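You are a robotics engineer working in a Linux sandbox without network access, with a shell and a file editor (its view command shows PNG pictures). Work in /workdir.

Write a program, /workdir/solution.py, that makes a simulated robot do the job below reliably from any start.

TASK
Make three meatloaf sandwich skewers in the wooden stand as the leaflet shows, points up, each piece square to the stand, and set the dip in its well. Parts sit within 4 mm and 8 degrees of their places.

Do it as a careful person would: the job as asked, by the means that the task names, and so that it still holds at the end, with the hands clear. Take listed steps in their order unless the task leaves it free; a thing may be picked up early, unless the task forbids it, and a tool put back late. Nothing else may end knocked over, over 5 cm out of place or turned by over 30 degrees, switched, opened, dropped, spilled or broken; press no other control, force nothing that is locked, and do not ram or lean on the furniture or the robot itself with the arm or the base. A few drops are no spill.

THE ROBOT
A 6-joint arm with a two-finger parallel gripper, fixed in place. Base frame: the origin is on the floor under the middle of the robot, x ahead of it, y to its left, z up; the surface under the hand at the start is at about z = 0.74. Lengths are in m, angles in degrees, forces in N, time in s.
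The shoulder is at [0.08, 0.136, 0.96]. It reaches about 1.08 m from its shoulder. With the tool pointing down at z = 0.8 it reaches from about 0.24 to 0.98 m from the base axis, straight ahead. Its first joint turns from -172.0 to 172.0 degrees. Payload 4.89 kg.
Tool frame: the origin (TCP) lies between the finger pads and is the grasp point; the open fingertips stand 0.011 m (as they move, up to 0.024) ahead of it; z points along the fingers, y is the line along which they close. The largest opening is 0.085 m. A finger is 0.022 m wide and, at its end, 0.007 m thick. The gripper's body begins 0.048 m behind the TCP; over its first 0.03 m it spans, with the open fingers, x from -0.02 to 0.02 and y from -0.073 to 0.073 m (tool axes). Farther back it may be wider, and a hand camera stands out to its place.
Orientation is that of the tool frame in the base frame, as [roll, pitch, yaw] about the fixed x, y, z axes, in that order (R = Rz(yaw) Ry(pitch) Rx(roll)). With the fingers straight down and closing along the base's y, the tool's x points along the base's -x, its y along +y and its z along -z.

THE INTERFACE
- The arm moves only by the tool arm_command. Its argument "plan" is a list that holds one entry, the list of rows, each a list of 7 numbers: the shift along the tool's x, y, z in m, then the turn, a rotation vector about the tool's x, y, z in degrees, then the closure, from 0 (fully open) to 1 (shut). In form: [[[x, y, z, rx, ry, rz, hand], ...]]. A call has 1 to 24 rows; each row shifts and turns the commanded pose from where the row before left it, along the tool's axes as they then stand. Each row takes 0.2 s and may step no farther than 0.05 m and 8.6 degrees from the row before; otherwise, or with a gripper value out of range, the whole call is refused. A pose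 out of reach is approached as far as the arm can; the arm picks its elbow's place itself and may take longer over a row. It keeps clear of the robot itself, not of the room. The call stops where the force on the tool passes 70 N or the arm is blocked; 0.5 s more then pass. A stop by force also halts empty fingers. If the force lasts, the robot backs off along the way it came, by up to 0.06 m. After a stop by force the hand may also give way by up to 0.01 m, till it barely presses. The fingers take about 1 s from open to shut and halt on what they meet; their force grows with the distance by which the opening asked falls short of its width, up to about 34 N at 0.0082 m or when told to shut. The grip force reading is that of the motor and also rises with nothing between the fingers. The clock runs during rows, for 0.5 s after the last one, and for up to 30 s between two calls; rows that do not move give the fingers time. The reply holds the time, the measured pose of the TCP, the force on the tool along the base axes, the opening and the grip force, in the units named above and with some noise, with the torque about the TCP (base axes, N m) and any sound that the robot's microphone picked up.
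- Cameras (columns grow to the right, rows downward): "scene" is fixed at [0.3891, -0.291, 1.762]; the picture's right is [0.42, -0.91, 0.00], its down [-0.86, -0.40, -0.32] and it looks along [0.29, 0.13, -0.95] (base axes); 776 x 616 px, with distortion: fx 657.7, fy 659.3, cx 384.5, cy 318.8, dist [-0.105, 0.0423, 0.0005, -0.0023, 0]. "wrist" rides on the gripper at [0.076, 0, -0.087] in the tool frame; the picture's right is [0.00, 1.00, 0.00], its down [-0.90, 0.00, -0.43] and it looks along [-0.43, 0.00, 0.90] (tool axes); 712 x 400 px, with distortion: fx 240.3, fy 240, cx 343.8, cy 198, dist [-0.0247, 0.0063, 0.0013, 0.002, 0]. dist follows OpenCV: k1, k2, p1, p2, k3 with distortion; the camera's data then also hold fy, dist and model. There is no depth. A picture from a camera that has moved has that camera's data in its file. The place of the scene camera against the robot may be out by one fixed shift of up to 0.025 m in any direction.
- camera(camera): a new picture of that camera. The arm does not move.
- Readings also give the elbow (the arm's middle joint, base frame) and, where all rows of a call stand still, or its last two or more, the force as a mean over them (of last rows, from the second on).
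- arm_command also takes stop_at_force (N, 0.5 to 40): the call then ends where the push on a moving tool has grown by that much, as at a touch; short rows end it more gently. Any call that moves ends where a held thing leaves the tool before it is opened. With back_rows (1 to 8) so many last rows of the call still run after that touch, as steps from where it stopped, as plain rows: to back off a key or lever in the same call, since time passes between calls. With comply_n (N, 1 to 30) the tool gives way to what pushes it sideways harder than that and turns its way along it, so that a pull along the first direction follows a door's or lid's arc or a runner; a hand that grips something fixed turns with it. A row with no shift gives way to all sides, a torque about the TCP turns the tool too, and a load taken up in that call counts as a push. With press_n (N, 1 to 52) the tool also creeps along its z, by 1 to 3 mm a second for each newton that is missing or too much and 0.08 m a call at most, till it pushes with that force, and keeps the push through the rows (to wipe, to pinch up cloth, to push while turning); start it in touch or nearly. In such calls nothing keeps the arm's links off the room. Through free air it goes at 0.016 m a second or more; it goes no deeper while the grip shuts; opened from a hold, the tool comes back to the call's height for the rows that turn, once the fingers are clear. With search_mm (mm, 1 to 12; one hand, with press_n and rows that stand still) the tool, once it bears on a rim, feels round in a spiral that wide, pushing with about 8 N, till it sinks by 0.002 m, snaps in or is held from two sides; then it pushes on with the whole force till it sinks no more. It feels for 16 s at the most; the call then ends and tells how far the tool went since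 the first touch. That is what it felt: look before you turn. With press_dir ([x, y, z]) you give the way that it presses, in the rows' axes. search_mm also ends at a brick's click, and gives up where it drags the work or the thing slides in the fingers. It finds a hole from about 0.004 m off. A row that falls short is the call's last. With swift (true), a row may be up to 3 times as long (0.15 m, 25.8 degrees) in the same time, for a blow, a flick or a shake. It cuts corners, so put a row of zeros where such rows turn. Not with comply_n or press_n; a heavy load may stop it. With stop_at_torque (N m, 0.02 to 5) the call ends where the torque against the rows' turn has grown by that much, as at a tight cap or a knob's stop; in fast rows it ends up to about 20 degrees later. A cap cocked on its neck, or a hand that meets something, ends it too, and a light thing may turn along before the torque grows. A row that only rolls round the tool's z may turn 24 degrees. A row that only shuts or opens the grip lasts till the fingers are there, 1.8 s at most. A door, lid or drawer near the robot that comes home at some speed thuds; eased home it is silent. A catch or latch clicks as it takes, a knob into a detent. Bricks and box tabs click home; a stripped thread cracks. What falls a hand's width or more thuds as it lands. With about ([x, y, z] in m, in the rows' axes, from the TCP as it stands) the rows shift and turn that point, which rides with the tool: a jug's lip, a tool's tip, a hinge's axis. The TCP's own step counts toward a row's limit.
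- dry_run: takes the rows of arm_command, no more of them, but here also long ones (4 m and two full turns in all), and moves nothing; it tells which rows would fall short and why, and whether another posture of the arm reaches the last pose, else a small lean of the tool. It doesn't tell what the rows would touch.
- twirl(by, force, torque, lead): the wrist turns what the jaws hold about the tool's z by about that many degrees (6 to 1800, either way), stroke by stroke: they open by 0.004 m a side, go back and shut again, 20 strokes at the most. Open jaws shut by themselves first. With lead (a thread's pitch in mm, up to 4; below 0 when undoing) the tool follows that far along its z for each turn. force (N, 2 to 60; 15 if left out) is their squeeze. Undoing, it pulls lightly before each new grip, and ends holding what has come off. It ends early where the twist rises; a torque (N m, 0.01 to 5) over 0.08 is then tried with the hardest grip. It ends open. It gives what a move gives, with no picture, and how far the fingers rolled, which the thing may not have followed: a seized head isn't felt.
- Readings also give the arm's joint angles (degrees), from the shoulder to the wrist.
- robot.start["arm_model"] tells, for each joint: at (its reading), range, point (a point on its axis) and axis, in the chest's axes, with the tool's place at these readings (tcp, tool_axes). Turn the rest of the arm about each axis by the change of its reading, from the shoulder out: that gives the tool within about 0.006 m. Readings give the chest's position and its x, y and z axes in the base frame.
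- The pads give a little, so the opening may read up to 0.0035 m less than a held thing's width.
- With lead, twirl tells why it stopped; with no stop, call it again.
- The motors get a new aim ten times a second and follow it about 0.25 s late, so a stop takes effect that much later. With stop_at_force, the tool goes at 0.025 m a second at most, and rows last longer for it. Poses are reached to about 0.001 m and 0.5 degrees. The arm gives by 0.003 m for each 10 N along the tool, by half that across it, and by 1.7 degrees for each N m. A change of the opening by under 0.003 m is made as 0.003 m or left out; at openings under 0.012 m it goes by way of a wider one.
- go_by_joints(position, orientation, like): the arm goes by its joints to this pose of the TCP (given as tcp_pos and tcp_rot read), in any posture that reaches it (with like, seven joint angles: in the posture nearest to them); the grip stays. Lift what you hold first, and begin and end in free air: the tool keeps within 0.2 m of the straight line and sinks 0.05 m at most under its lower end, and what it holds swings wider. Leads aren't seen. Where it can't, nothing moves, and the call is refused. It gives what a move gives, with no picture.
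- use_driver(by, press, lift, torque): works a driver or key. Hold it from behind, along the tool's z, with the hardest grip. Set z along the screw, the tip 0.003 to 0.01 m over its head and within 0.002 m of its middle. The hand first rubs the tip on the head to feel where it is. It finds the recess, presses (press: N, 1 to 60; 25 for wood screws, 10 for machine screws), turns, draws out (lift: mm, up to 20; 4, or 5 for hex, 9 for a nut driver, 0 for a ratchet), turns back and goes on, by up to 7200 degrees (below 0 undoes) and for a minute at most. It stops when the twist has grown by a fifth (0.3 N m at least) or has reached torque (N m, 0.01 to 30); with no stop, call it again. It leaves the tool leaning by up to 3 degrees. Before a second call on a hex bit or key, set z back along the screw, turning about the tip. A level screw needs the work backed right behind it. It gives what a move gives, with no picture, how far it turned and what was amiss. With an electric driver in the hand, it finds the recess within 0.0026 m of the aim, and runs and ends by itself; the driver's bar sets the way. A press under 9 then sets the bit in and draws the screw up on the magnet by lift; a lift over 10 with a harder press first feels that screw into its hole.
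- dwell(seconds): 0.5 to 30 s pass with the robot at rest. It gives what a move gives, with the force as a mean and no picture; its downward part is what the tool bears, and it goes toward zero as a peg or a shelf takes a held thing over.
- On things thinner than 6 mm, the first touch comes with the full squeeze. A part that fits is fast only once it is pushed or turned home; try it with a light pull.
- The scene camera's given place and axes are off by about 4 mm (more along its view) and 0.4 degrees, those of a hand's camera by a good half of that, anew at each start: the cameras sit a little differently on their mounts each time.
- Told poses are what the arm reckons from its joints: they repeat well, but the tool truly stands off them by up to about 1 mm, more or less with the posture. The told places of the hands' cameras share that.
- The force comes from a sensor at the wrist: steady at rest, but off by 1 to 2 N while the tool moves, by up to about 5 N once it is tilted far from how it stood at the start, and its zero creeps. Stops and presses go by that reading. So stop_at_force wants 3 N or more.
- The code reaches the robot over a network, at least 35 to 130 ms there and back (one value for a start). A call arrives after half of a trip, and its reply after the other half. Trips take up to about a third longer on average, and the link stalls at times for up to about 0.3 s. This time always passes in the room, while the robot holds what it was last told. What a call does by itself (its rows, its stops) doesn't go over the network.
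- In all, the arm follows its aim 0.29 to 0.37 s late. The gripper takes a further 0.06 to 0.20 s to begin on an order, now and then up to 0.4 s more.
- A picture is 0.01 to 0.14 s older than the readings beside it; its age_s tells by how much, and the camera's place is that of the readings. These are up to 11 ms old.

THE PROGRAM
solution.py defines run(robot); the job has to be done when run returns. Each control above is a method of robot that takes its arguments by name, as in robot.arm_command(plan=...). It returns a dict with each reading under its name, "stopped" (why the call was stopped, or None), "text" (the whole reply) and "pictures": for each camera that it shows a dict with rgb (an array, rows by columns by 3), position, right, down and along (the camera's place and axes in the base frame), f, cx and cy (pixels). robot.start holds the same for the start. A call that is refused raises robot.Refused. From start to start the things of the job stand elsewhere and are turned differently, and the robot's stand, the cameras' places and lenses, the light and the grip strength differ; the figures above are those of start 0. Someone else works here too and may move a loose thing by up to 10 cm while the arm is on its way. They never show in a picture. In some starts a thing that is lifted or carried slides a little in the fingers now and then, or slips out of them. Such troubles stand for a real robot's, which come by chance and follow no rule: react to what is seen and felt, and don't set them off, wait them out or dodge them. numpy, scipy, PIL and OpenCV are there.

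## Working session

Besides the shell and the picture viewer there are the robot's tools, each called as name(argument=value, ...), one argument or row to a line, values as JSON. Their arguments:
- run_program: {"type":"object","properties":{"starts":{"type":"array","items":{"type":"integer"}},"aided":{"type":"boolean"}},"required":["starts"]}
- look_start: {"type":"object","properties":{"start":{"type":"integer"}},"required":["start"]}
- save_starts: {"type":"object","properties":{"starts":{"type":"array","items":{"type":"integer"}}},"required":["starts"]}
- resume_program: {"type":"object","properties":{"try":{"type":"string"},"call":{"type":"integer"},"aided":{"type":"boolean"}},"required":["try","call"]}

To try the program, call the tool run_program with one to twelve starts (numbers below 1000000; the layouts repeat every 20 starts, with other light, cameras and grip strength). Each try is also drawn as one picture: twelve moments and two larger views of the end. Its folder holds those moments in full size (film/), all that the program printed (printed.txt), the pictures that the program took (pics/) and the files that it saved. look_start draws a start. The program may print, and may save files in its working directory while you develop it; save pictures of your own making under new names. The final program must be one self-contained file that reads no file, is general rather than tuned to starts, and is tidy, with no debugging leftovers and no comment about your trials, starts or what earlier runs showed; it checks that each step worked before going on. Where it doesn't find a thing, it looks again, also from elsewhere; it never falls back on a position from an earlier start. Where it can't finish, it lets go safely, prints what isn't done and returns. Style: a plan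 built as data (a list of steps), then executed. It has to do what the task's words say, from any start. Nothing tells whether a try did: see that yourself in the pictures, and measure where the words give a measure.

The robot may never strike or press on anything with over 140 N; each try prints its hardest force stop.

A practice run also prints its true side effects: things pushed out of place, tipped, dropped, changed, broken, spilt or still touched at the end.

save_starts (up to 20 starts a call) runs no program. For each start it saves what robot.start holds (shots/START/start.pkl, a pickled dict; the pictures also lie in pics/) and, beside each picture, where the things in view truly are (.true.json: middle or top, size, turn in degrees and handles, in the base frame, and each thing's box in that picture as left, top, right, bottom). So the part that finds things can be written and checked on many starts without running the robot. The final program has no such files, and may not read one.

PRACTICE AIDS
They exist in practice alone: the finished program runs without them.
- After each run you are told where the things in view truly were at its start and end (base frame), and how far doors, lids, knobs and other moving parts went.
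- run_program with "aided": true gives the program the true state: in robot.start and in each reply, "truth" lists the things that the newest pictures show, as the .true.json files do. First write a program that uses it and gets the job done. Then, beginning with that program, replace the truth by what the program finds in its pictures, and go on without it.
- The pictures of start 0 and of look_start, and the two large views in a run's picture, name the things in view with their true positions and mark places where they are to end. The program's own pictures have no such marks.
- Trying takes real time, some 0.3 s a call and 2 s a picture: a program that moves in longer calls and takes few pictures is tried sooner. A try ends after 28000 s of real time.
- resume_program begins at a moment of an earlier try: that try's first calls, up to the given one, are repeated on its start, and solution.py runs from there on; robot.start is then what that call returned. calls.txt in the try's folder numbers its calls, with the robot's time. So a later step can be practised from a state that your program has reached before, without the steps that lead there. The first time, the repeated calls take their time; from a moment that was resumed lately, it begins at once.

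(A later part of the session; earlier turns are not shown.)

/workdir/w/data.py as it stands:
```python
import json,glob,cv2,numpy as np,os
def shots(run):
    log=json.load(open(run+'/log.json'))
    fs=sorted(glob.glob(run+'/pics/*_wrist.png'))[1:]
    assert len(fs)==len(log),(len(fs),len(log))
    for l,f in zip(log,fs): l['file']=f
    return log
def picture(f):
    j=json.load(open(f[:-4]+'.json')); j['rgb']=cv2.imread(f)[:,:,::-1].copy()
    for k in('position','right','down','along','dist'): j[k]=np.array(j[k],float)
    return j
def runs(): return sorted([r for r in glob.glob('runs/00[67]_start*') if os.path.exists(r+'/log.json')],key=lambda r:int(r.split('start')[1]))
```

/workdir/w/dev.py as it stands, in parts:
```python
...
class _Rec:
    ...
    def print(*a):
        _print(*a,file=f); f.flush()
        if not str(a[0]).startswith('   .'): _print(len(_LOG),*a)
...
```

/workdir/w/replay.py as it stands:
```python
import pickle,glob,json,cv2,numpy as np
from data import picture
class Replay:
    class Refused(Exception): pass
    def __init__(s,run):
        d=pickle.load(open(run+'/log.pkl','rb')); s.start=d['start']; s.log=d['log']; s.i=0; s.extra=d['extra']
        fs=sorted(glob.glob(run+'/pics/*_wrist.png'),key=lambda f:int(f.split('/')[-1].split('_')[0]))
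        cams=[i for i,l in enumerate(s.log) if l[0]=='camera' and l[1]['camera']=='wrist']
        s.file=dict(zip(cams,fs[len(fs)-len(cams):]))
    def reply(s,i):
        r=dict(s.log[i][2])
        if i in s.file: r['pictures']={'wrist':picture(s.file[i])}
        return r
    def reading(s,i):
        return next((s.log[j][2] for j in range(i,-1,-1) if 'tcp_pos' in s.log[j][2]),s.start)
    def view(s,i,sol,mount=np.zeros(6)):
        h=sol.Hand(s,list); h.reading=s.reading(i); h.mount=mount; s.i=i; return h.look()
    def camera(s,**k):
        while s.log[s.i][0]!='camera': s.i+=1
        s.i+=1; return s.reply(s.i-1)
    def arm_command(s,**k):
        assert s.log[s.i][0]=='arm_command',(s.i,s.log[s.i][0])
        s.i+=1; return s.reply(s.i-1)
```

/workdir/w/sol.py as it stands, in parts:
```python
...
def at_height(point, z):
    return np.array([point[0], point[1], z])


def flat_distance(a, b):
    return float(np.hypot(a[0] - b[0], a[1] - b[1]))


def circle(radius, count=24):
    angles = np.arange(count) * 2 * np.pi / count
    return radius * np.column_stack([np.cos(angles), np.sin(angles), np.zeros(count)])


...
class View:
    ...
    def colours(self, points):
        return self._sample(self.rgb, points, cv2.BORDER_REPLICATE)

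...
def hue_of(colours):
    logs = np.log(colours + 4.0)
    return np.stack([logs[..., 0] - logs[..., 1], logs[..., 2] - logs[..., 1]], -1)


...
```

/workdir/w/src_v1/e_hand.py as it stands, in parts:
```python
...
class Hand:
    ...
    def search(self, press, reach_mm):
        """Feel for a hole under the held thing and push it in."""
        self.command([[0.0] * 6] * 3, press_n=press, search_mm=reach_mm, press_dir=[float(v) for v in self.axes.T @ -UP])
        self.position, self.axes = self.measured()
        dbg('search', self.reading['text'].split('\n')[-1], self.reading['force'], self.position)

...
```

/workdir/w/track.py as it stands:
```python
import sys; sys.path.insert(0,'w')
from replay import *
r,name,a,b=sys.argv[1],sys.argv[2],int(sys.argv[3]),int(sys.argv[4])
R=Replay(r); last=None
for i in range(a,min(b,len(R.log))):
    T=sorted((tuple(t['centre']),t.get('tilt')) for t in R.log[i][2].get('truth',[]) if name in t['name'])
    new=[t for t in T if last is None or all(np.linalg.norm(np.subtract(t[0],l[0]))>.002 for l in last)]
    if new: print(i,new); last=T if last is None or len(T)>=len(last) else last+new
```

run_program(
  starts=[68,63,71,60],
  aided=true,
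)

```text
start 68: the program ran to its end; ended at 1662 s after 1260 calls; force stops 0; side effects: none; picture: runs/031_start68/film.png
truly, at the start (base frame, m): dip pot middle [0.522, -0.228, 0.771], turned -84.0 degrees; toast square middle [0.764, 0.112, 0.755], turned -25.0 degrees; toast square middle [0.507, 0.095, 0.759], turned -88.0 degrees; steel skewer middle [0.71, -0.131, 0.804], turned -90.0 degrees; meatloaf square middle [0.593, -0.434, 0.76], turned -17.0 degrees; tomato slice middle [0.708, -0.428, 0.757], turned -146.0 degrees; toast square middle [0.505, -0.037, 0.759], turned 94.0 degrees; toast square middle [0.6, 0.062, 0.759], turned 26.0 degrees; steel skewer middle [0.71, -0.176, 0.804], turned -90.0 degrees; meatloaf square middle [0.474, -0.296, 0.76], turned 64.0 degrees; cheese square middle [0.701, -0.651, 0.745], turned 153.0 degrees; toast square middle [0.652, -0.012, 0.759], turned 177.0 degrees; toast square middle [0.689, -0.086, 0.759], turned 87.0 degrees; steel skewer middle [0.71, -0.221, 0.804], turned -90.0 degrees; meatloaf square middle [0.532, -0.573, 0.755], turned -30.0 degrees; cucumber slice middle [0.704, -0.51, 0.757], turned -91.0 degrees
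truly, at the end (base frame, m): dip pot middle [0.608, -0.312, 0.775], turned -169.0 degrees; toast square middle [0.608, -0.093, 0.823], turned -90.0 degrees; toast square middle [0.608, -0.092, 0.783], turned 1.0 degrees; steel skewer middle [0.607, -0.093, 0.808], turned -89.0 degrees; meatloaf square middle [0.608, -0.093, 0.798], turned 1.0 degrees; tomato slice middle [0.608, -0.094, 0.811], turned 127.0 degrees; toast square middle [0.608, -0.163, 0.783], turned -93.0 degrees; toast square middle [0.609, -0.238, 0.783], turned 92.0 degrees; steel skewer middle [0.609, -0.163, 0.808], turned -88.0 degrees; meatloaf square middle [0.608, -0.165, 0.798], turned 0.0 degrees; cheese square middle [0.608, -0.163, 0.811], turned 90.0 degrees; toast square middle [0.61, -0.164, 0.823], turned 0.0 degrees; toast square middle [0.607, -0.237, 0.823], turned 1.0 degrees; steel skewer middle [0.608, -0.237, 0.808], turned -86.0 degrees; meatloaf square middle [0.607, -0.238, 0.798], turned 1.0 degrees; skewer stand middle [0.608, -0.205, 0.764], turned -89.0 degrees
257 STAGED gap toast L0 P1 [-3 67  8] tilt 0
293 thread toast on skewer 2 as layer 1: the toast had to be cleared off the stand first
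319 thread toast on skewer 2 as layer 1: the toast is not where it was
383 thread toast on skewer 3 as layer 1: the toast slipped out of the fingers
473 STAGED gap meatloaf L1 P0 [ 4 -4 21] tilt 31
511 thread meatloaf on skewer 1 as layer 2: the meatloaf had to be cleared off the stand first
633 thread meatloaf on skewer 3 as layer 2: the meatloaf slipped out of the fingers
807 STAGED gap cucumber L2 P2 [-4 -3 36] tilt 0
848 thread cucumber on skewer 3 as layer 3: the cucumber has shifted in the fingers
854 free the hand: the cucumber slipped out of the fingers
893 thread cucumber on skewer 3 as layer 3: the cucumber had to be cleared off the stand first
1061 STAGED perp 36 toast L3 P1 [73 40 -5] tilt 147
1260 done

start 63: the program ran to its end; ended at 1385 s after 1084 calls; force stops 0; side effects: none; picture: runs/031_start63/film.png
truly, at the start (base frame, m): dip pot middle [0.462, -0.287, 0.771], turned -169.0 degrees; toast square middle [0.511, -0.01, 0.759], turned 78.0 degrees; toast square middle [0.501, 0.199, 0.758], turned 33.0 degrees; steel skewer middle [0.71, -0.081, 0.804], turned -90.0 degrees; meatloaf square middle [0.454, -0.376, 0.76], turned 43.0 degrees; tomato slice middle [0.527, -0.406, 0.757], turned -75.0 degrees; toast square middle [0.695, -0.005, 0.759], turned 165.0 degrees; toast square middle [0.597, 0.114, 0.759], turned -127.0 degrees; steel skewer middle [0.71, -0.126, 0.804], turned -90.0 degrees; meatloaf square middle [0.722, -0.498, 0.76], turned -44.0 degrees; cheese square middle [0.499, -0.52, 0.753], turned -141.0 degrees; toast square middle [0.715, 0.194, 0.759], turned 164.0 degrees; toast square middle [0.76, 0.103, 0.756], turned -83.0 degrees; steel skewer middle [0.71, -0.171, 0.804], turned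 -90.0 degrees; meatloaf square middle [0.498, -0.183, 0.76], turned 27.0 degrees; cucumber slice middle [0.59, -0.564, 0.745], turned -140.0 degrees
truly, at the end (base frame, m): dip pot middle [0.61, -0.263, 0.775], turned -90.0 degrees; toast square middle [0.61, -0.115, 0.783], turned 0.0 degrees; toast square middle [0.61, -0.187, 0.823], turned 0.0 degrees; steel skewer middle [0.61, -0.043, 0.808], turned -90.0 degrees; meatloaf square middle [0.611, -0.187, 0.798], turned 89.0 degrees; tomato slice middle [0.61, -0.043, 0.811], turned -154.0 degrees; toast square middle [0.609, -0.187, 0.783], turned 90.0 degrees; toast square middle [0.61, -0.116, 0.823], turned 180.0 degrees; steel skewer middle [0.61, -0.115, 0.808], turned -93.0 degrees; meatloaf square middle [0.61, -0.116, 0.798], turned 0.0 degrees; cheese square middle [0.61, -0.115, 0.811], turned -180.0 degrees; toast square middle [0.61, -0.042, 0.823], turned 90.0 degrees; toast square middle [0.61, -0.042, 0.783], turned -90.0 degrees; steel skewer middle [0.61, -0.186, 0.808], turned -90.0 degrees; meatloaf square middle [0.611, -0.042, 0.798], turned 90.0 degrees; cucumber slice middle [0.61, -0.187, 0.811], turned -59.0 degrees
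220 STAGED gap toast L0 P0 [13 -3  7] tilt 0
259 thread toast on skewer 1 as layer 1: the toast had to be cleared off the stand first
454 STAGED gap meatloaf L1 P1 [-14  64  22] tilt 3
514 thread meatloaf on skewer 2 as layer 2: the meatloaf had to be cleared off the stand first
689 STAGED perp 15 cheese L2 P1 [-97  44 -19] tilt 0
723 thread cheese on skewer 2 as layer 3: the cheese is not where it was
981 STAGED perp 20 toast L3 P2 [-77 -26 -17] tilt 180
1084 done

start 71: the program ran to its end; ended at 1458 s after 1046 calls; force stops 0; side effects: none; picture: runs/031_start71/film.png
truly, at the start (base frame, m): dip pot middle [0.542, -0.268, 0.771], turned -130.0 degrees; toast square middle [0.818, -0.115, 0.759], turned -84.0 degrees; toast square middle [0.705, 0.039, 0.759], turned -13.0 degrees; steel skewer middle [0.81, -0.181, 0.804], turned -90.0 degrees; meatloaf square middle [0.602, -0.442, 0.76], turned 81.0 degrees; tomato slice middle [0.737, -0.64, 0.745], turned -117.0 degrees; toast square middle [0.742, -0.065, 0.759], turned -102.0 degrees; toast square middle [0.776, 0.084, 0.759], turned -100.0 degrees; steel skewer middle [0.81, -0.226, 0.804], turned -90.0 degrees; meatloaf square middle [0.623, -0.27, 0.76], turned -172.0 degrees; cheese square middle [0.827, -0.628, 0.752], turned -160.0 degrees; toast square middle [0.806, -0.037, 0.759], turned -92.0 degrees; toast square middle [0.858, 0.028, 0.756], turned 175.0 degrees; steel skewer middle [0.81, -0.271, 0.804], turned -90.0 degrees; meatloaf square middle [0.702, -0.526, 0.76], turned -100.0 degrees; cucumber slice middle [0.628, -0.603, 0.757], turned 141.0 degrees
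truly, at the end (base frame, m): dip pot middle [0.71, -0.358, 0.775], turned 154.0 degrees; toast square middle [0.709, -0.282, 0.823], turned 180.0 degrees; toast square middle [0.711, -0.282, 0.783], turned -90.0 degrees; steel skewer middle [0.71, -0.137, 0.808], turned -97.0 degrees; meatloaf square middle [0.71, -0.209, 0.798], turned 90.0 degrees; tomato slice middle [0.711, -0.137, 0.811], turned -37.0 degrees; toast square middle [0.71, -0.138, 0.823], turned -90.0 degrees; toast square middle [0.711, -0.209, 0.823], turned -180.0 degrees; steel skewer middle [0.71, -0.208, 0.808], turned -90.0 degrees; meatloaf square middle [0.71, -0.136, 0.798], turned -88.0 degrees; cheese square middle [0.709, -0.21, 0.811], turned -180.0 degrees; toast square middle [0.709, -0.137, 0.783], turned 180.0 degrees; toast square middle [0.709, -0.21, 0.783], turned 89.0 degrees; steel skewer middle [0.709, -0.281, 0.808], turned -90.0 degrees; meatloaf square middle [0.709, -0.281, 0.798], turned 179.0 degrees; cucumber slice middle [0.709, -0.282, 0.811], turned 60.0 degrees
236 STAGED perp 37 toast L0 P1 [78 39 -3] tilt 140
421 STAGED gap meatloaf L1 P1 [15 67 21] tilt 24
460 thread meatloaf on skewer 2 as layer 2: the meatloaf had to be cleared off the stand first
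693    staging trouble: the cheese slipped out of the fingers
818 STAGED perp 20 toast L3 P0 [ 67 114 -16] tilt 180
1046 done

start 60: the program ran to its end; ended at 1367 s after 1014 calls; force stops 0; side effects: none; picture: runs/031_start60/film.png
truly, at the start (base frame, m): dip pot middle [0.753, -0.241, 0.771], turned 58.0 degrees; toast square middle [0.554, -0.021, 0.759], turned 154.0 degrees; toast square middle [0.564, 0.123, 0.759], turned 98.0 degrees; steel skewer middle [0.76, -0.031, 0.804], turned -90.0 degrees; meatloaf square middle [0.567, -0.383, 0.76], turned 43.0 degrees; tomato slice middle [0.501, -0.298, 0.757], turned -113.0 degrees; toast square middle [0.778, 0.036, 0.759], turned -39.0 degrees; toast square middle [0.68, 0.237, 0.759], turned -94.0 degrees; steel skewer middle [0.76, -0.076, 0.804], turned -90.0 degrees; meatloaf square middle [0.564, -0.106, 0.76], turned 68.0 degrees; cheese square middle [0.778, -0.449, 0.757], turned -13.0 degrees; toast square middle [0.648, 0.132, 0.759], turned 5.0 degrees; toast square middle [0.775, 0.201, 0.759], turned -30.0 degrees; steel skewer middle [0.76, -0.121, 0.804], turned -90.0 degrees; meatloaf square middle [0.668, -0.494, 0.748], turned 48.0 degrees; cucumber slice middle [0.707, -0.318, 0.757], turned -122.0 degrees
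truly, at the end (base frame, m): dip pot middle [0.66, -0.211, 0.775], turned 135.0 degrees; toast square middle [0.657, 0.011, 0.823], turned 90.0 degrees; toast square middle [0.66, -0.138, 0.783], turned -178.0 degrees; steel skewer middle [0.658, 0.009, 0.808], turned -104.0 degrees; meatloaf square middle [0.66, -0.137, 0.798], turned 90.0 degrees; tomato slice middle [0.658, 0.01, 0.811], turned -138.0 degrees; toast square middle [0.661, -0.137, 0.823], turned -90.0 degrees; toast square middle [0.661, -0.063, 0.783], turned -89.0 degrees; steel skewer middle [0.66, -0.064, 0.808], turned -88.0 degrees; meatloaf square middle [0.66, 0.008, 0.798], turned -90.0 degrees; cheese square middle [0.661, -0.063, 0.811], turned -82.0 degrees; toast square middle [0.66, 0.007, 0.783], turned 90.0 degrees; toast square middle [0.667, -0.037, 0.823], turned -87.0 degrees; steel skewer middle [0.66, -0.137, 0.808], turned -92.0 degrees; meatloaf square middle [0.661, -0.065, 0.798], turned 0.0 degrees; cucumber slice middle [0.66, -0.136, 0.811], turned 158.0 degrees
241 STAGED perp 19 toast L0 P1 [29 39  7] tilt 0
277 thread toast on skewer 2 as layer 1: the toast had to be cleared off the stand first
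396 STAGED gap meatloaf L1 P0 [-10  -5  19] tilt 28
435 thread meatloaf on skewer 1 as layer 2: the meatloaf had to be cleared off the stand first
597    staging trouble: the tomato slipped out of the fingers
835 STAGED gap toast L3 P1 [11 65 47] tilt 30
1014 done
```

```bash
cd /workdir; awk '/STAGED gap toast L3/,0' runs/031_start60/full.txt | cut -c1-160 | grep -v "release\|fit_stand\|sunk\|rim\| load " | head -30; python3 w/track.py runs/031_start60 toast 800 1014 | cut -c1-160 | head -12; python3 w/track.py runs/031_start60 cheese 700 1014 | tail -3
```

```text
STAGED gap toast L3 P1 [11 65 47] tilt 30
   . 852 look_everywhere 2 ['toast']
   . 873 look_everywhere 2 ['toast']
   . 893 look_everywhere 2 ['toast']
   . 898 fit_stacked toast [-4.6313 -0.6938 -1.2188] -6.0 0.48 [246.4956 193.4824 102.9688] 0.09
   . 898 STEP thread toast on skewer 2 as layer 4 1197.3
   . 905 grip toast 43.3 0.0428 0.1 [0.2, 0.2, 0.7]
   . 908 grip toast 42.6 0.0432 0.1 [0.2, 0.3, 0.8]
   . 916 fit_stacked toast [-5.175 -0.525  0.   ] -2.4375 0.48 [245.7148 194.2402 101.0254] 0.11
   . 916 STEP thread toast on skewer 3 as layer 4 1226.3
   . 922 shaft [-0.4 -0.4] [0.1719 0.1719] [0.4005 0.4996 0.4369] [0.4072 0.5034 0.4412]
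   . 926 take toast [0.7777 0.0364 0.7662] yaw 51.5 tilt 0.0 heading -38.5 lean 0.0 open 58.0 merit 5.8
   . 930 lies_as_known (array([0.125 , 0.0625, 0.    ]), array([0.5802]))
   . 934 grip toast 43.3 0.0446 3.6 [-0.1, 0.3, 1.4]
   . 955 fit_stacked toast [ 0.7687  0.225  -0.5438] -0.140625 0.66 [212.4175 161.3828  92.2671] 0.02
   . 955 STEP set the dip in its well 1277.2
   . 959 take dip [ 0.7529 -0.2403  0.7894] yaw 0.0 tilt 0.0 heading 18.0 lean 0.0 open 56.6 merit 5.9
   . 963 lies_as_known (array([0.125, 0.25 , 0.   ]), True)
   . 967 grip dip 42.5 0.0446 4.3 [0.1, -0.2, 1.0]
   . 985 pot [ 0.2187  1.5    -0.375 ] 0.0 0.7754926681518555
   . 985 STEP see that skewer 1 is still complete 1323.9
   . 989 fit_stacked toast [-3.5438  3.3187 -1.0125] 10.5 0.58 [216.1172 164.9727  95.2139] 0.02
   . 989 STEP see that skewer 1 is still complete 1329.1
   . 996 grip toast 43.3 0.0446 3.5 [0.1, 0.6, 1.3]
   . 1004 fit_stacked toast [-3.5156  3.4594 -0.8156] 0.9140625 0.62 [222.6484 167.1172  97.4487] 0.0
   . 1004 STEP see that skewer 2 is still complete 1355.2
   . 1008 fit_stacked toast [-4.05 -2.4  -2.1 ] -0.75 0.5 [231.896  179.6006  93.7227] 0.09
   . 1008 STEP see that skewer 3 is still complete 1359.3
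   . 1012 fit_stacked toast [ 0.45  0.15 -0.15] -0.75 0.66 [233.2773 175.9365 100.8833] 0.01
   . 1012 STEP take the hand away 1363.2
800 [((0.66, -0.138, 0.783), 0), ((0.66, 0.007, 0.783), 0), ((0.661, -0.063, 0.783), 0), ((0.661, 0.008, 0.828), 0), ((0.775, 0.201, 0.759), 0), ((0.778, 0.036,
801 [((0.66, 0.007, 0.823), 0)]
822 [((0.775, 0.202, 0.79), 0)]
824 [((0.776, 0.202, 0.82), 0)]
825 [((0.726, 0.093, 0.823), 26)]
826 [((0.725, 0.093, 0.894), 26)]
827 [((0.663, -0.028, 0.901), 55)]
828 [((0.671, -0.039, 0.823), 30)]
902 [((0.659, 0.01, 0.823), 0), ((0.671, -0.036, 0.822), 16)]
903 [((0.657, 0.011, 0.824), 3), ((0.666, -0.035, 0.823), 4)]
908 [((0.664, -0.033, 0.823), 2)]
909 [((0.669, -0.034, 0.823), 4)]
710 [((0.66, -0.064, 0.816), 0)]
711 [((0.66, -0.064, 0.812), 0)]
903 [((0.662, -0.062, 0.811), 0)]
```

```bash
cd /workdir && python3 - <<'E'
import glob,re,numpy as np
rows=[]
for r in sorted(glob.glob('runs/02[3-6]_*')+glob.glob('runs/02[89]_*')+glob.glob('runs/03*_*')):
    try: T=open(r+'/full.txt').read()
    except Exception: continue
    for m in re.finditer(r'\. (\d+) fit_stacked (\w+) \[([^\]]+)\] (\S+) (\S+) \[[^\]]+\] (\S+)',T):
        rows.append((r[5:],int(m[1]),m[2],np.array(m[3].split(),float),float(m[4]),float(m[5]),float(m[6])))
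print(len(rows))
for k in ('toast','meatloaf','cheese','tomato','cucumber'):
    R=[x for x in rows if x[2]==k and x[6]<0.12]
    print(k,len(R),'support',np.percentile([x[5] for x in R],[0,1,5,25,50,95]).round(2),'|dz|',np.percentile([abs(x[3][2]) for x in R],[50,95,99,100]).round(1),'dxy',np.percentile([np.hypot(*x[3][:2]) for x in R],[50,95,99,100]).round(1))
for x in rows:
    if x[5]<0.5 and x[6]<0.2: print(x[:3],x[3].round(1),x[4:])
E
```

```text
558
toast 280 support [0.36 0.37 0.56 0.61 0.64 0.7 ] |dz| [0.4 1.  1.6 2.5] dxy [0.9 2.6 5.5 6.4]
meatloaf 132 support [0.45 0.51 0.55 0.58 0.6  0.65] |dz| [0.4 1.4 1.6 2.1] dxy [1.2 4.6 5.  5.1]
cheese 41 support [0.59 0.61 0.67 0.72 0.73 0.76] |dz| [0.3 0.9 1.4 1.5] dxy [0.7 2.3 3.1 3.2]
tomato 42 support [0.56 0.57 0.59 0.64 0.65 0.68] |dz| [1.  1.9 2.2 2.4] dxy [1.1 1.8 2.2 2.3]
cucumber 40 support [0.72 0.72 0.73 0.77 0.78 0.82] |dz| [0.3 0.8 0.8 0.8] dxy [0.6 1.1 1.3 1.4]
('029_start67', 428, 'meatloaf') [ 3.5 -1.6 -1.2] (-2.15625, 0.45, 0.02)
('030_start71', 1177, 'toast') [-4.  -4.   0.6] (24.515625, 0.37, 0.02)
('030_start71', 1195, 'toast') [-4.2 -3.5  0.4] (24.7265625, 0.36, 0.02)
('030_start71', 1213, 'toast') [-4.8 -4.2  1.2] (24.0, 0.36, 0.04)
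('030_start71', 1231, 'toast') [-1.2 -3.5  0.8] (36.1875, 0.36, 0.05)
('030_start71', 1249, 'toast') [-5.   2.2  1. ] (31.5, 0.37, 0.02)
('030_start71', 1267, 'toast') [-4.7 -4.   2. ] (25.875, 0.37, 0.03)
('031_start60', 898, 'toast') [-4.6 -0.7 -1.2] (-6.0, 0.48, 0.09)
('031_start60', 916, 'toast') [-5.2 -0.5  0. ] (-2.4375, 0.48, 0.11)
```

```bash
cd /workdir && cat > w/t_round.py <<'E'
import sys,glob,re; sys.path.insert(0,'w')
from replay import *
import sol
KIND={k.name:k for k in sol.FOODS}; out=[]
for r in sorted(glob.glob('runs/02[4-6]_*')+glob.glob('runs/031_*')):
    T=open(r+'/full.txt').read(); R=Replay(r)
    m=re.search(r'\d+ stand \[([^\]]+)\] (\S+) \[([^\]]+)\] \[([^\]]+)\]',T)
    mount=np.r_[np.array(m[3].split(),float)/1e3,np.radians(np.array(m[4].split(),float))]
    for m in re.finditer(r'\. (\d+) fit_stacked (\w+) \[([^\]]+)\] (\S+) (\S+) \[[^\]]+\] (\S+)',T):
        i,kind=int(m[1]),KIND[m[2]]
        if float(m[6])>0.15: continue
        idx=[j for j in range(i-8,i) if j in R.file][-2:]
        if len(idx)<2 or 'truth' not in R.log[idx[-1]][2]: continue
        V=[R.view(j,sol,mount) for j in idx]; mid=np.mean([v.position for v in V],0)
        tr=[t for j in idx for t in R.log[j][2]['truth']]
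        sk=[np.array(t['centre']) for t in tr if 'skewer' in t['name'] and 'steel' in t['name'] and abs(t['centre'][2]-.808)<.003]
        if not sk: continue
        s=min(sk,key=lambda c:abs(c[1]-mid[1]))
        P=[np.array(t['centre']) for t in tr if kind.name in t['name'] and sol.flat_distance(t['centre'],s)<0.03]
        if not P: continue
        c=max(P,key=lambda c:c[2]); off=sol.flat_distance(c,s); top=sol.at_height(c if off<.005 else s,c[2]+kind.height/2)
        ring=top+np.stack([sol.circle(q,32) for q in (0.010,0.013,0.016)],1)
        hs=[sol.hue_of(np.median(v.colours(ring).reshape(4,-1,3),1)) for v in V]
        sp=[np.linalg.norm(h-np.median(h,0),axis=1).max() for h in hs]
        sp2=[np.linalg.norm(h[:,None]-h,axis=-1).max() for h in hs]
        out.append((r[5:],i,kind.name,off,float(m[5]),min(sp2),max(sp2),np.linalg.norm(np.median(hs,(0,1)))))
for k in KIND:
    Q=[o for o in out if o[2]==k and o[3]<.005]
    print(k,len(Q),'min-view spread',np.percentile([o[5] for o in Q],[50,90,99,100]).round(2),'sat',np.percentile([o[7] for o in Q],[0,50,100]).round(2))
print([(o[:3],np.round(o[3:],3).tolist()) for o in out if o[3]>=.005])
E
timeout 500 python3 w/t_round.py
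```

```text
toast 216 min-view spread [0.03 0.08 0.22 0.26] sat [0.5  0.62 0.91]
meatloaf 99 min-view spread [0.05 0.07 0.08 0.08] sat [0.22 0.36 0.5 ]
cheese 30 min-view spread [0.17 0.25 0.3  0.31] sat [0.59 0.82 1.22]
tomato 33 min-view spread [0.09 0.14 0.16 0.17] sat [0.52 0.8  1.2 ]
cucumber 31 min-view spread [0.03 0.07 0.1  0.1 ] sat [0.17 0.35 0.51]
[(('031_start60', 898, 'toast'), [0.029, 0.48, 0.271, 0.64, 0.647]), (('031_start60', 1008, 'toast'), [0.028, 0.5, 0.27, 0.493, 0.621])]
```

```bash
cd /workdir && ls src w | head -80 && wc -l src/*.py && grep -n "def fit_stacked" -A60 src/d_things.py
```

```text
src:
a_head.py
b_view.py
c_stand.py
d_things.py
d_toppled.py
d_tstray.py
e_hand.py
f_job.py
g_plan.py

w:
a.png
a0.png
a1.png
b.png
base.py
build.sh
c51.pkl
cal.pkl
cellat.py
d_tstray_old.py
data.py
dev.py
ed.py
exp1.py
exp2.py
exp3.py
exp4.py
exp5.py
exp6.py
exp7.py
false.pkl
feat.pkl
final.py
final_sol.py
geo.py
holds.pkl
hues.pkl
leaf0.png
m0.png
m1.png
m2.png
m3.png
m4.png
mk_stray.py
mont.py
o0.txt
o1.txt
o65.txt
o68.txt
replay.py
show.py
sol.py
sol_old.py
src_v1
src_v2
src_v3
src_v4
src_v5
src_v6
src_v7a
stats.py
steep.py
steep_extra.pkl
stray.pkl
t1.py
t_008.py
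t_cal.py
t_close.py
t_close2.py
t_cover.py
t_creep.py
t_deca.py
t_depth.py
t_dot.py
t_err.py
t_false.py
t_feat.py
t_gap.py
   171 src/a_head.py
   142 src/b_view.py
   237 src/c_stand.py
   287 src/d_things.py
    83 src/d_toppled.py
   140 src/d_tstray.py
   297 src/e_hand.py
   841 src/f_job.py
    56 src/g_plan.py
  2254 total
276:def fit_stacked(views, kind, top, cast):
277-    """The pose of a level piece on a skewer, with its top near a point; None if there is no such piece."""
278-    def score(rows):
279-        return edge_support(views, kind, rows[:, :3], level_axes(rows[:, 3]))
280-
281-    yaws = [0.0] if kind.is_round else np.arange(-45.0, 45.0, 3.0)
282-    points = plane_grid(top, (0.0036, 0.0036), 0.0012).reshape(-1, 3)
283-    rows = np.array([(*point, yaw) for point in points for yaw in yaws])
284-    row, support = climb(score, rows[score(rows).argmax()], (0.0006, 0.0006, 0.0006, 0.0 if kind.is_round else 1.5))
285-    colour = max((face_look(view, row[:3])[0] for view in views), key=saturation)
286-    dbg('fit_stacked', kind.name, (row[:3] - top) * 1000, row[3], round(support, 2), colour, round(hue_miss(colour, kind, cast), 2))
287-    return Block.of(kind, row[:3], turn("z", row[3])) if support > 0.3 and looks_like(colour, kind, cast) else None
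```

```bash
cd /workdir && cat src/a_head.py src/b_view.py
```

```text
"""Make three meatloaf sandwich skewers in the wooden stand and set the dip in its well.

The job is the list PLAN near the end of the file; run() works through it.  Every place
comes from the hand camera, whose mounting is first calibrated on the holes of the stand.
Lengths are in metres, forces in newtons and angles in degrees.
"""
from copy import copy
from dataclasses import dataclass
from functools import lru_cache
from itertools import product
from typing import Callable

import cv2
import numpy as np
from scipy import ndimage, optimize
from scipy.spatial.transform import Rotation


# --------------------------------------------------------------------------- the parts

@dataclass(frozen=True)
class Kind:
    """A sort of loose part."""
    name: str
    width: float
    height: float
    is_round: bool
    count: int
    grips: tuple            # openings for a hold that leaves no dent, the lightest first
    hues: tuple = ()        # of its face in glare and in shade, as log(red / green), log(blue / green)
    ease: float = 0.0       # how much wider those openings are for a hand twice as strong as the weakest
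    slant: float = 7.0      # largest slant in the fingers with which it can be put in its place

    @property
    def size(self):
        return np.array([self.width, self.width, self.height])


TOAST = Kind("toast", 0.046, 0.014, False, 6, (0.0433, 0.0426), ((0.11, -0.34), (0.38, -0.64)), 0.0003)
MEATLOAF = Kind("meatloaf", 0.045, 0.016, False, 3, (0.0425, 0.0420), ((0.20, -0.12), (0.42, -0.36)), 0.0006)
CHEESE = Kind("cheese", 0.047, 0.010, False, 1, (0.0450, 0.0445), ((0.18, -0.80), (0.26, -1.60)), 0.0005)
TOMATO = Kind("tomato", 0.046, 0.010, True, 1, (0.0441,), ((0.55, -0.12), (1.20, -0.54)))
CUCUMBER = Kind("cucumber", 0.044, 0.010, True, 1, (0.0420,), ((-0.07, -0.30), (-0.14, -0.55)))
DIP = Kind("dip", 0.0446, 0.038, True, 1, (0.0425,))
SKEWER = Kind("skewer", 0.0042, 0.105, True, 3, (0.0,), slant=52.0)
FOODS = (TOAST, MEATLOAF, CHEESE, TOMATO, CUCUMBER)
LAYERS = ((TOAST,) * 3, (MEATLOAF,) * 3, (TOMATO, CHEESE, CUCUMBER), (TOAST,) * 3)     # from the end without the well

TABLE_Z = 0.74                      # first guess only; heights are measured from the stand
BOARD_THICKNESS = 0.012
BOARD_HUE = np.array([-0.13, 0.06])
BOARD_MARGIN = 0.22                 # what lies farther from the board is not part of the job
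FOOD_HOLE = 0.007
DIP_RIM = 0.0208                    # radius of the middle of the pot's rim
SKEWER_POINT = 0.008
SKEWER_LEAN = 0.045                 # largest slope that the play of a hole allows
STAND_SIZE = np.array([0.084, 0.300, 0.024])
STAND_HOLE = 0.005
STAND_HOLE_DEPTH = 0.020
STAND_HOLES = (0.112, 0.040, -0.032)    # along the stand from its middle, as on the leaflet
STAND_WELL = -0.108
WELL_DEPTH = 0.020
RACK_SIZE = np.array([0.024, 0.126, 0.020])
RACK_PITCH = 0.045

UP = np.array([0.0, 0.0, 1.0])


def dbg(*a): pass #DBG


class Trouble(Exception):
    """A step could not be done."""


# --------------------------------------------------------------------------- geometry

def turn(axis, degrees):
    return Rotation.from_euler(axis, degrees, degrees=True).as_matrix()


def tipped(lean):
    """The rotation by a horizontal rotation vector, in radians."""
    return Rotation.from_rotvec([lean[0], lean[1], 0.0]).as_matrix()


def pointing_down(yaw, pitch=0.0):
    """Tool axes with the fingers down; at yaw 0 the camera is on the robot's side."""
    return turn("z", yaw) @ turn("y", 180.0 + pitch)


def wrap(degrees, period=360.0):
    return (degrees + period / 2) % period - period / 2


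def unit(vector):
    return vector / np.linalg.norm(vector, axis=-1, keepdims=True)


def at_height(point, z):
    return np.array([point[0], point[1], z])


def flat_distance(a, b):
    return float(np.hypot(a[0] - b[0], a[1] - b[1]))


def circle(radius, count=24):
    angles = np.arange(count) * 2 * np.pi / count
    return radius * np.column_stack([np.cos(angles), np.sin(angles), np.zeros(count)])


def plane_grid(middle, half, step):
    """Points of a level rectangle; rows run along x and columns along y."""
    xs, ys = (np.arange(-round(h / step), round(h / step) + 1) * step for h in half)
    return np.stack(np.broadcast_arrays(xs[:, None], ys[None, :], 0.0), -1) + middle


@dataclass(eq=False)
class Block:
    """A box or an upright cylinder, placed by the middle of its top face."""
    top: np.ndarray
    axes: np.ndarray
    size: np.ndarray
    is_round: bool = False
    kind: Kind = None

    @classmethod
    def of(cls, kind, top, axes=None):
        return cls(np.array(top, float), np.eye(3) if axes is None else axes, kind.size, kind.is_round, kind)

    @property
    def middle(self):
        return self.top - self.axes[:, 2] * self.size[2] / 2

    @property
    def yaw(self):
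        return float(np.degrees(np.arctan2(self.axes[1, 0], self.axes[0, 0])))

    @property
    def tilt(self):
        return float(np.degrees(np.arccos(np.clip(self.axes[2, 2], -1, 1))))

    def point(self, x=0.0, y=0.0, z=0.0):
        return self.top + self.axes @ [x, y, z]

    def local(self, points):
        return (points - self.top) @ self.axes

    def surface(self, spacing=0.006):
        """Points on the block's sides."""
        ring = circle(1.0, 32)
        ring /= 1.0 if self.is_round else np.abs(ring).max(1, keepdims=True)
        depths = np.linspace(0, self.size[2], 2 + int(self.size[2] / spacing))
        return self.top + (ring * self.size / 2 - depths[:, None, None] * UP).reshape(-1, 3) @ self.axes.T

    def beside(self, points):
        """Signed distance of points from the block's outline, in the plane of its top."""
        local = self.local(points)[..., :2]
        if self.is_round:
            return np.linalg.norm(local, axis=-1) - self.size[0] / 2
        out = np.abs(local) - self.size[:2] / 2
        return np.linalg.norm(np.maximum(out, 0), axis=-1) + np.minimum(out.max(-1), 0)

    def distance(self, points):
        """Signed distance of points from the block."""
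        side = self.beside(points)
        over = np.abs(self.local(points)[..., 2] + self.size[2] / 2) - self.size[2] / 2
        return np.hypot(np.maximum(side, 0), np.maximum(over, 0)) + np.minimum(np.maximum(side, over), 0)


# --------------------------------------------------------------------------- pictures

class View:
    """A picture of the hand camera with its geometry and a correction of its mounting."""

    def __init__(self, picture, mount=np.zeros(6), hand=()):
        self.rgb = np.asarray(picture["rgb"], np.float32)
        told = np.column_stack([picture[name] for name in ("right", "down", "along")])
        self.told_axes = Rotation.from_matrix(told).as_matrix()
        self.told_position = np.array(picture["position"], float)
        self.focal = np.array([picture["f"], picture.get("fy", picture["f"])])
        self.principal = np.array([picture["cx"], picture["cy"]])
        self.dist = np.array(picture.get("dist", np.zeros(5)), float)
        self.remount(mount)
        self.clear = np.ones(self.rgb.shape[:2], np.float32)
        self.screens = ()           # level blocks that hide what lies lower behind them
        for corners in hand:
            self.cover(corners)

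    def remount(self, mount):
        self.position = self.told_position + self.told_axes @ mount[:3]
        self.axes = self.told_axes @ Rotation.from_rotvec(mount[3:]).as_matrix()

    def cover(self, corners):
        """Mark what a convex body hides."""
        hull = cv2.convexHull(np.round(self.pixels(corners)).astype(np.int32))
        cv2.fillConvexPoly(self.clear, hull, 0.0)
        cv2.polylines(self.clear, [hull], True, 0.0, 7)

    def without(self, blocks):
        """A copy in which all that shows of some blocks is marked as hidden."""
        view = copy(self)
        view.clear = self.clear.copy()
        for block in blocks:
            view.cover(block.surface())
        return view

    def pixels(self, points):
        local = (points - self.position) @ self.axes
        x, y = (np.clip(local[..., i] / np.maximum(local[..., 2], 1e-3), -2.5, 2.5) for i in (0, 1))
        k1, k2, p1, p2, k3 = self.dist
        r2 = x * x + y * y
        radial = 1 + r2 * (k1 + r2 * (k2 + r2 * k3))
        bent = np.stack([x * radial + 2 * p1 * x * y + p2 * (r2 + 2 * x * x),
                         y * radial + p1 * (r2 + 2 * y * y) + 2 * p2 * x * y], -1)
        return bent * self.focal + self.principal

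    def slide(self, point, anchor, normal=UP):
        """Where the line of sight through a point meets the plane through an anchor."""
        sight = point - self.position
        return self.position + sight * ((anchor - self.position) @ normal / (sight @ normal))[..., None]

    def _sample(self, image, points, border):
        pixels = self.pixels(points).astype(np.float32)
        table = pixels.reshape(len(pixels), -1, 2)
        values = cv2.remap(image, table, None, cv2.INTER_LINEAR, borderMode=border)
        return values.reshape(pixels.shape[:-1] + image.shape[2:])

    def colours(self, points):
        return self._sample(self.rgb, points, cv2.BORDER_REPLICATE)

    def sees(self, points):
        seen = self._sample(self.clear, points, cv2.BORDER_CONSTANT) > 0.99
        for block in self.screens:
            seen &= (points[..., 2] > block.top[2] - 0.002) | (block.beside(self.slide(points, block.top)) > 0.002)
        return seen


def hue_of(colours):
    logs = np.log(colours + 4.0)
    return np.stack([logs[..., 0] - logs[..., 1], logs[..., 2] - logs[..., 1]], -1)


def blueness(colours):
    """From 0 on wood and food to 1 on the board."""
    ratio = (colours[..., 2] + 4.0) / (colours[..., 0] + 4.0)
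    return np.clip((ratio - 0.75) / 0.2, 0, 1)


def peaks(score, floor, reach):
    """Indices of the local maxima above a floor, the highest first."""
    found = np.argwhere((score == ndimage.maximum_filter(score, reach)) & (score > floor))
    return [tuple(index) for index in sorted(found, key=lambda index: -score[tuple(index)])]


def ring_extreme(image, radius, pick, count=12):
    """For each cell, the least or greatest value on a ring of cells round it."""
    shifts = np.round(circle(radius, count)[:, :2]).astype(int)
    return pick([np.roll(image, shift, (0, 1)) for shift in shifts], axis=0)


def find_dots(view, grid, diameter, floor=0.22):
    """Dark dots of about the given diameter on a level grid of points."""
    step = grid[1, 0, 0] - grid[0, 0, 0]
    light = np.log(view.colours(grid).max(-1) + 8.0)
    light = ndimage.gaussian_filter(light, 0.2 * diameter / step)
    depth = ring_extreme(light, 1.2 * diameter / step, np.min) - light
    depth *= ndimage.minimum_filter(view.sees(grid), round(3 * diameter / step), mode="constant")
    return [grid[index] for index in peaks(depth, floor, round(2 * diameter / step))]


def climb(score, start, steps, rounds=12):
    """Raise a score, which takes a stack of parameter rows, by trying steps that shrink."""
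    moves = np.stack(np.meshgrid(*[(0, -1, 1) if step else (0,) for step in steps]), -1).reshape(-1, len(start))
    best, steps = np.array(start, float), np.array(steps, float)
    for _ in range(rounds):
        values = score(best + moves * steps)
        best = best + moves[values.argmax()] * steps
        if values.argmax() == 0:
            steps = steps / 2
    return best, float(values.max())


def centre_dot(view, point, diameter, axes=np.eye(3), reach=0.0025):
    """The exact middle of the dark dot within reach of a point, in the plane of the axes; None if there is none."""
    spokes = circle(1.0, 32) @ axes.T
    blur = max(0.12 * diameter, 0.9 * np.linalg.norm(point - view.position) / view.focal[0])

    def rises(shifts):
        middles = (point + shifts @ axes[:, :2].T)[:, None]
        inner, outer = (view.colours(middles + spokes * (diameter / 2 + k * blur)).max(-1) + 8.0 for k in (-1, 1))
        return (outer - inner) / (outer + inner)

    def score(shifts):
        rise = rises(shifts)
        return (rise / (np.abs(rise) + 0.4)).mean(1)

    shifts = plane_grid(np.zeros(3), (reach, reach), diameter / 14).reshape(-1, 3)[:, :2]
    shift, _ = climb(score, shifts[score(shifts).argmax()], (diameter / 28,) * 2, 6)
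    middle = point + axes[:, :2] @ shift
    is_dot = np.percentile(rises(shift[None]), 20) > 0.06
    return middle if is_dot and view.sees(middle + spokes * 0.7 * diameter).all() else None


def triangulate(sightings):
    """The point nearest to lines of sight, given as (view, point), and its largest miss."""
    across = [np.eye(3) - np.outer(*[unit(point - view.position)] * 2) for view, point in sightings]
    origins = [view.position for view, _ in sightings]
    point = np.linalg.solve(sum(across), sum(a @ o for a, o in zip(across, origins)))
    return point, max(np.linalg.norm(a @ (point - o)) for a, o in zip(across, origins))
```

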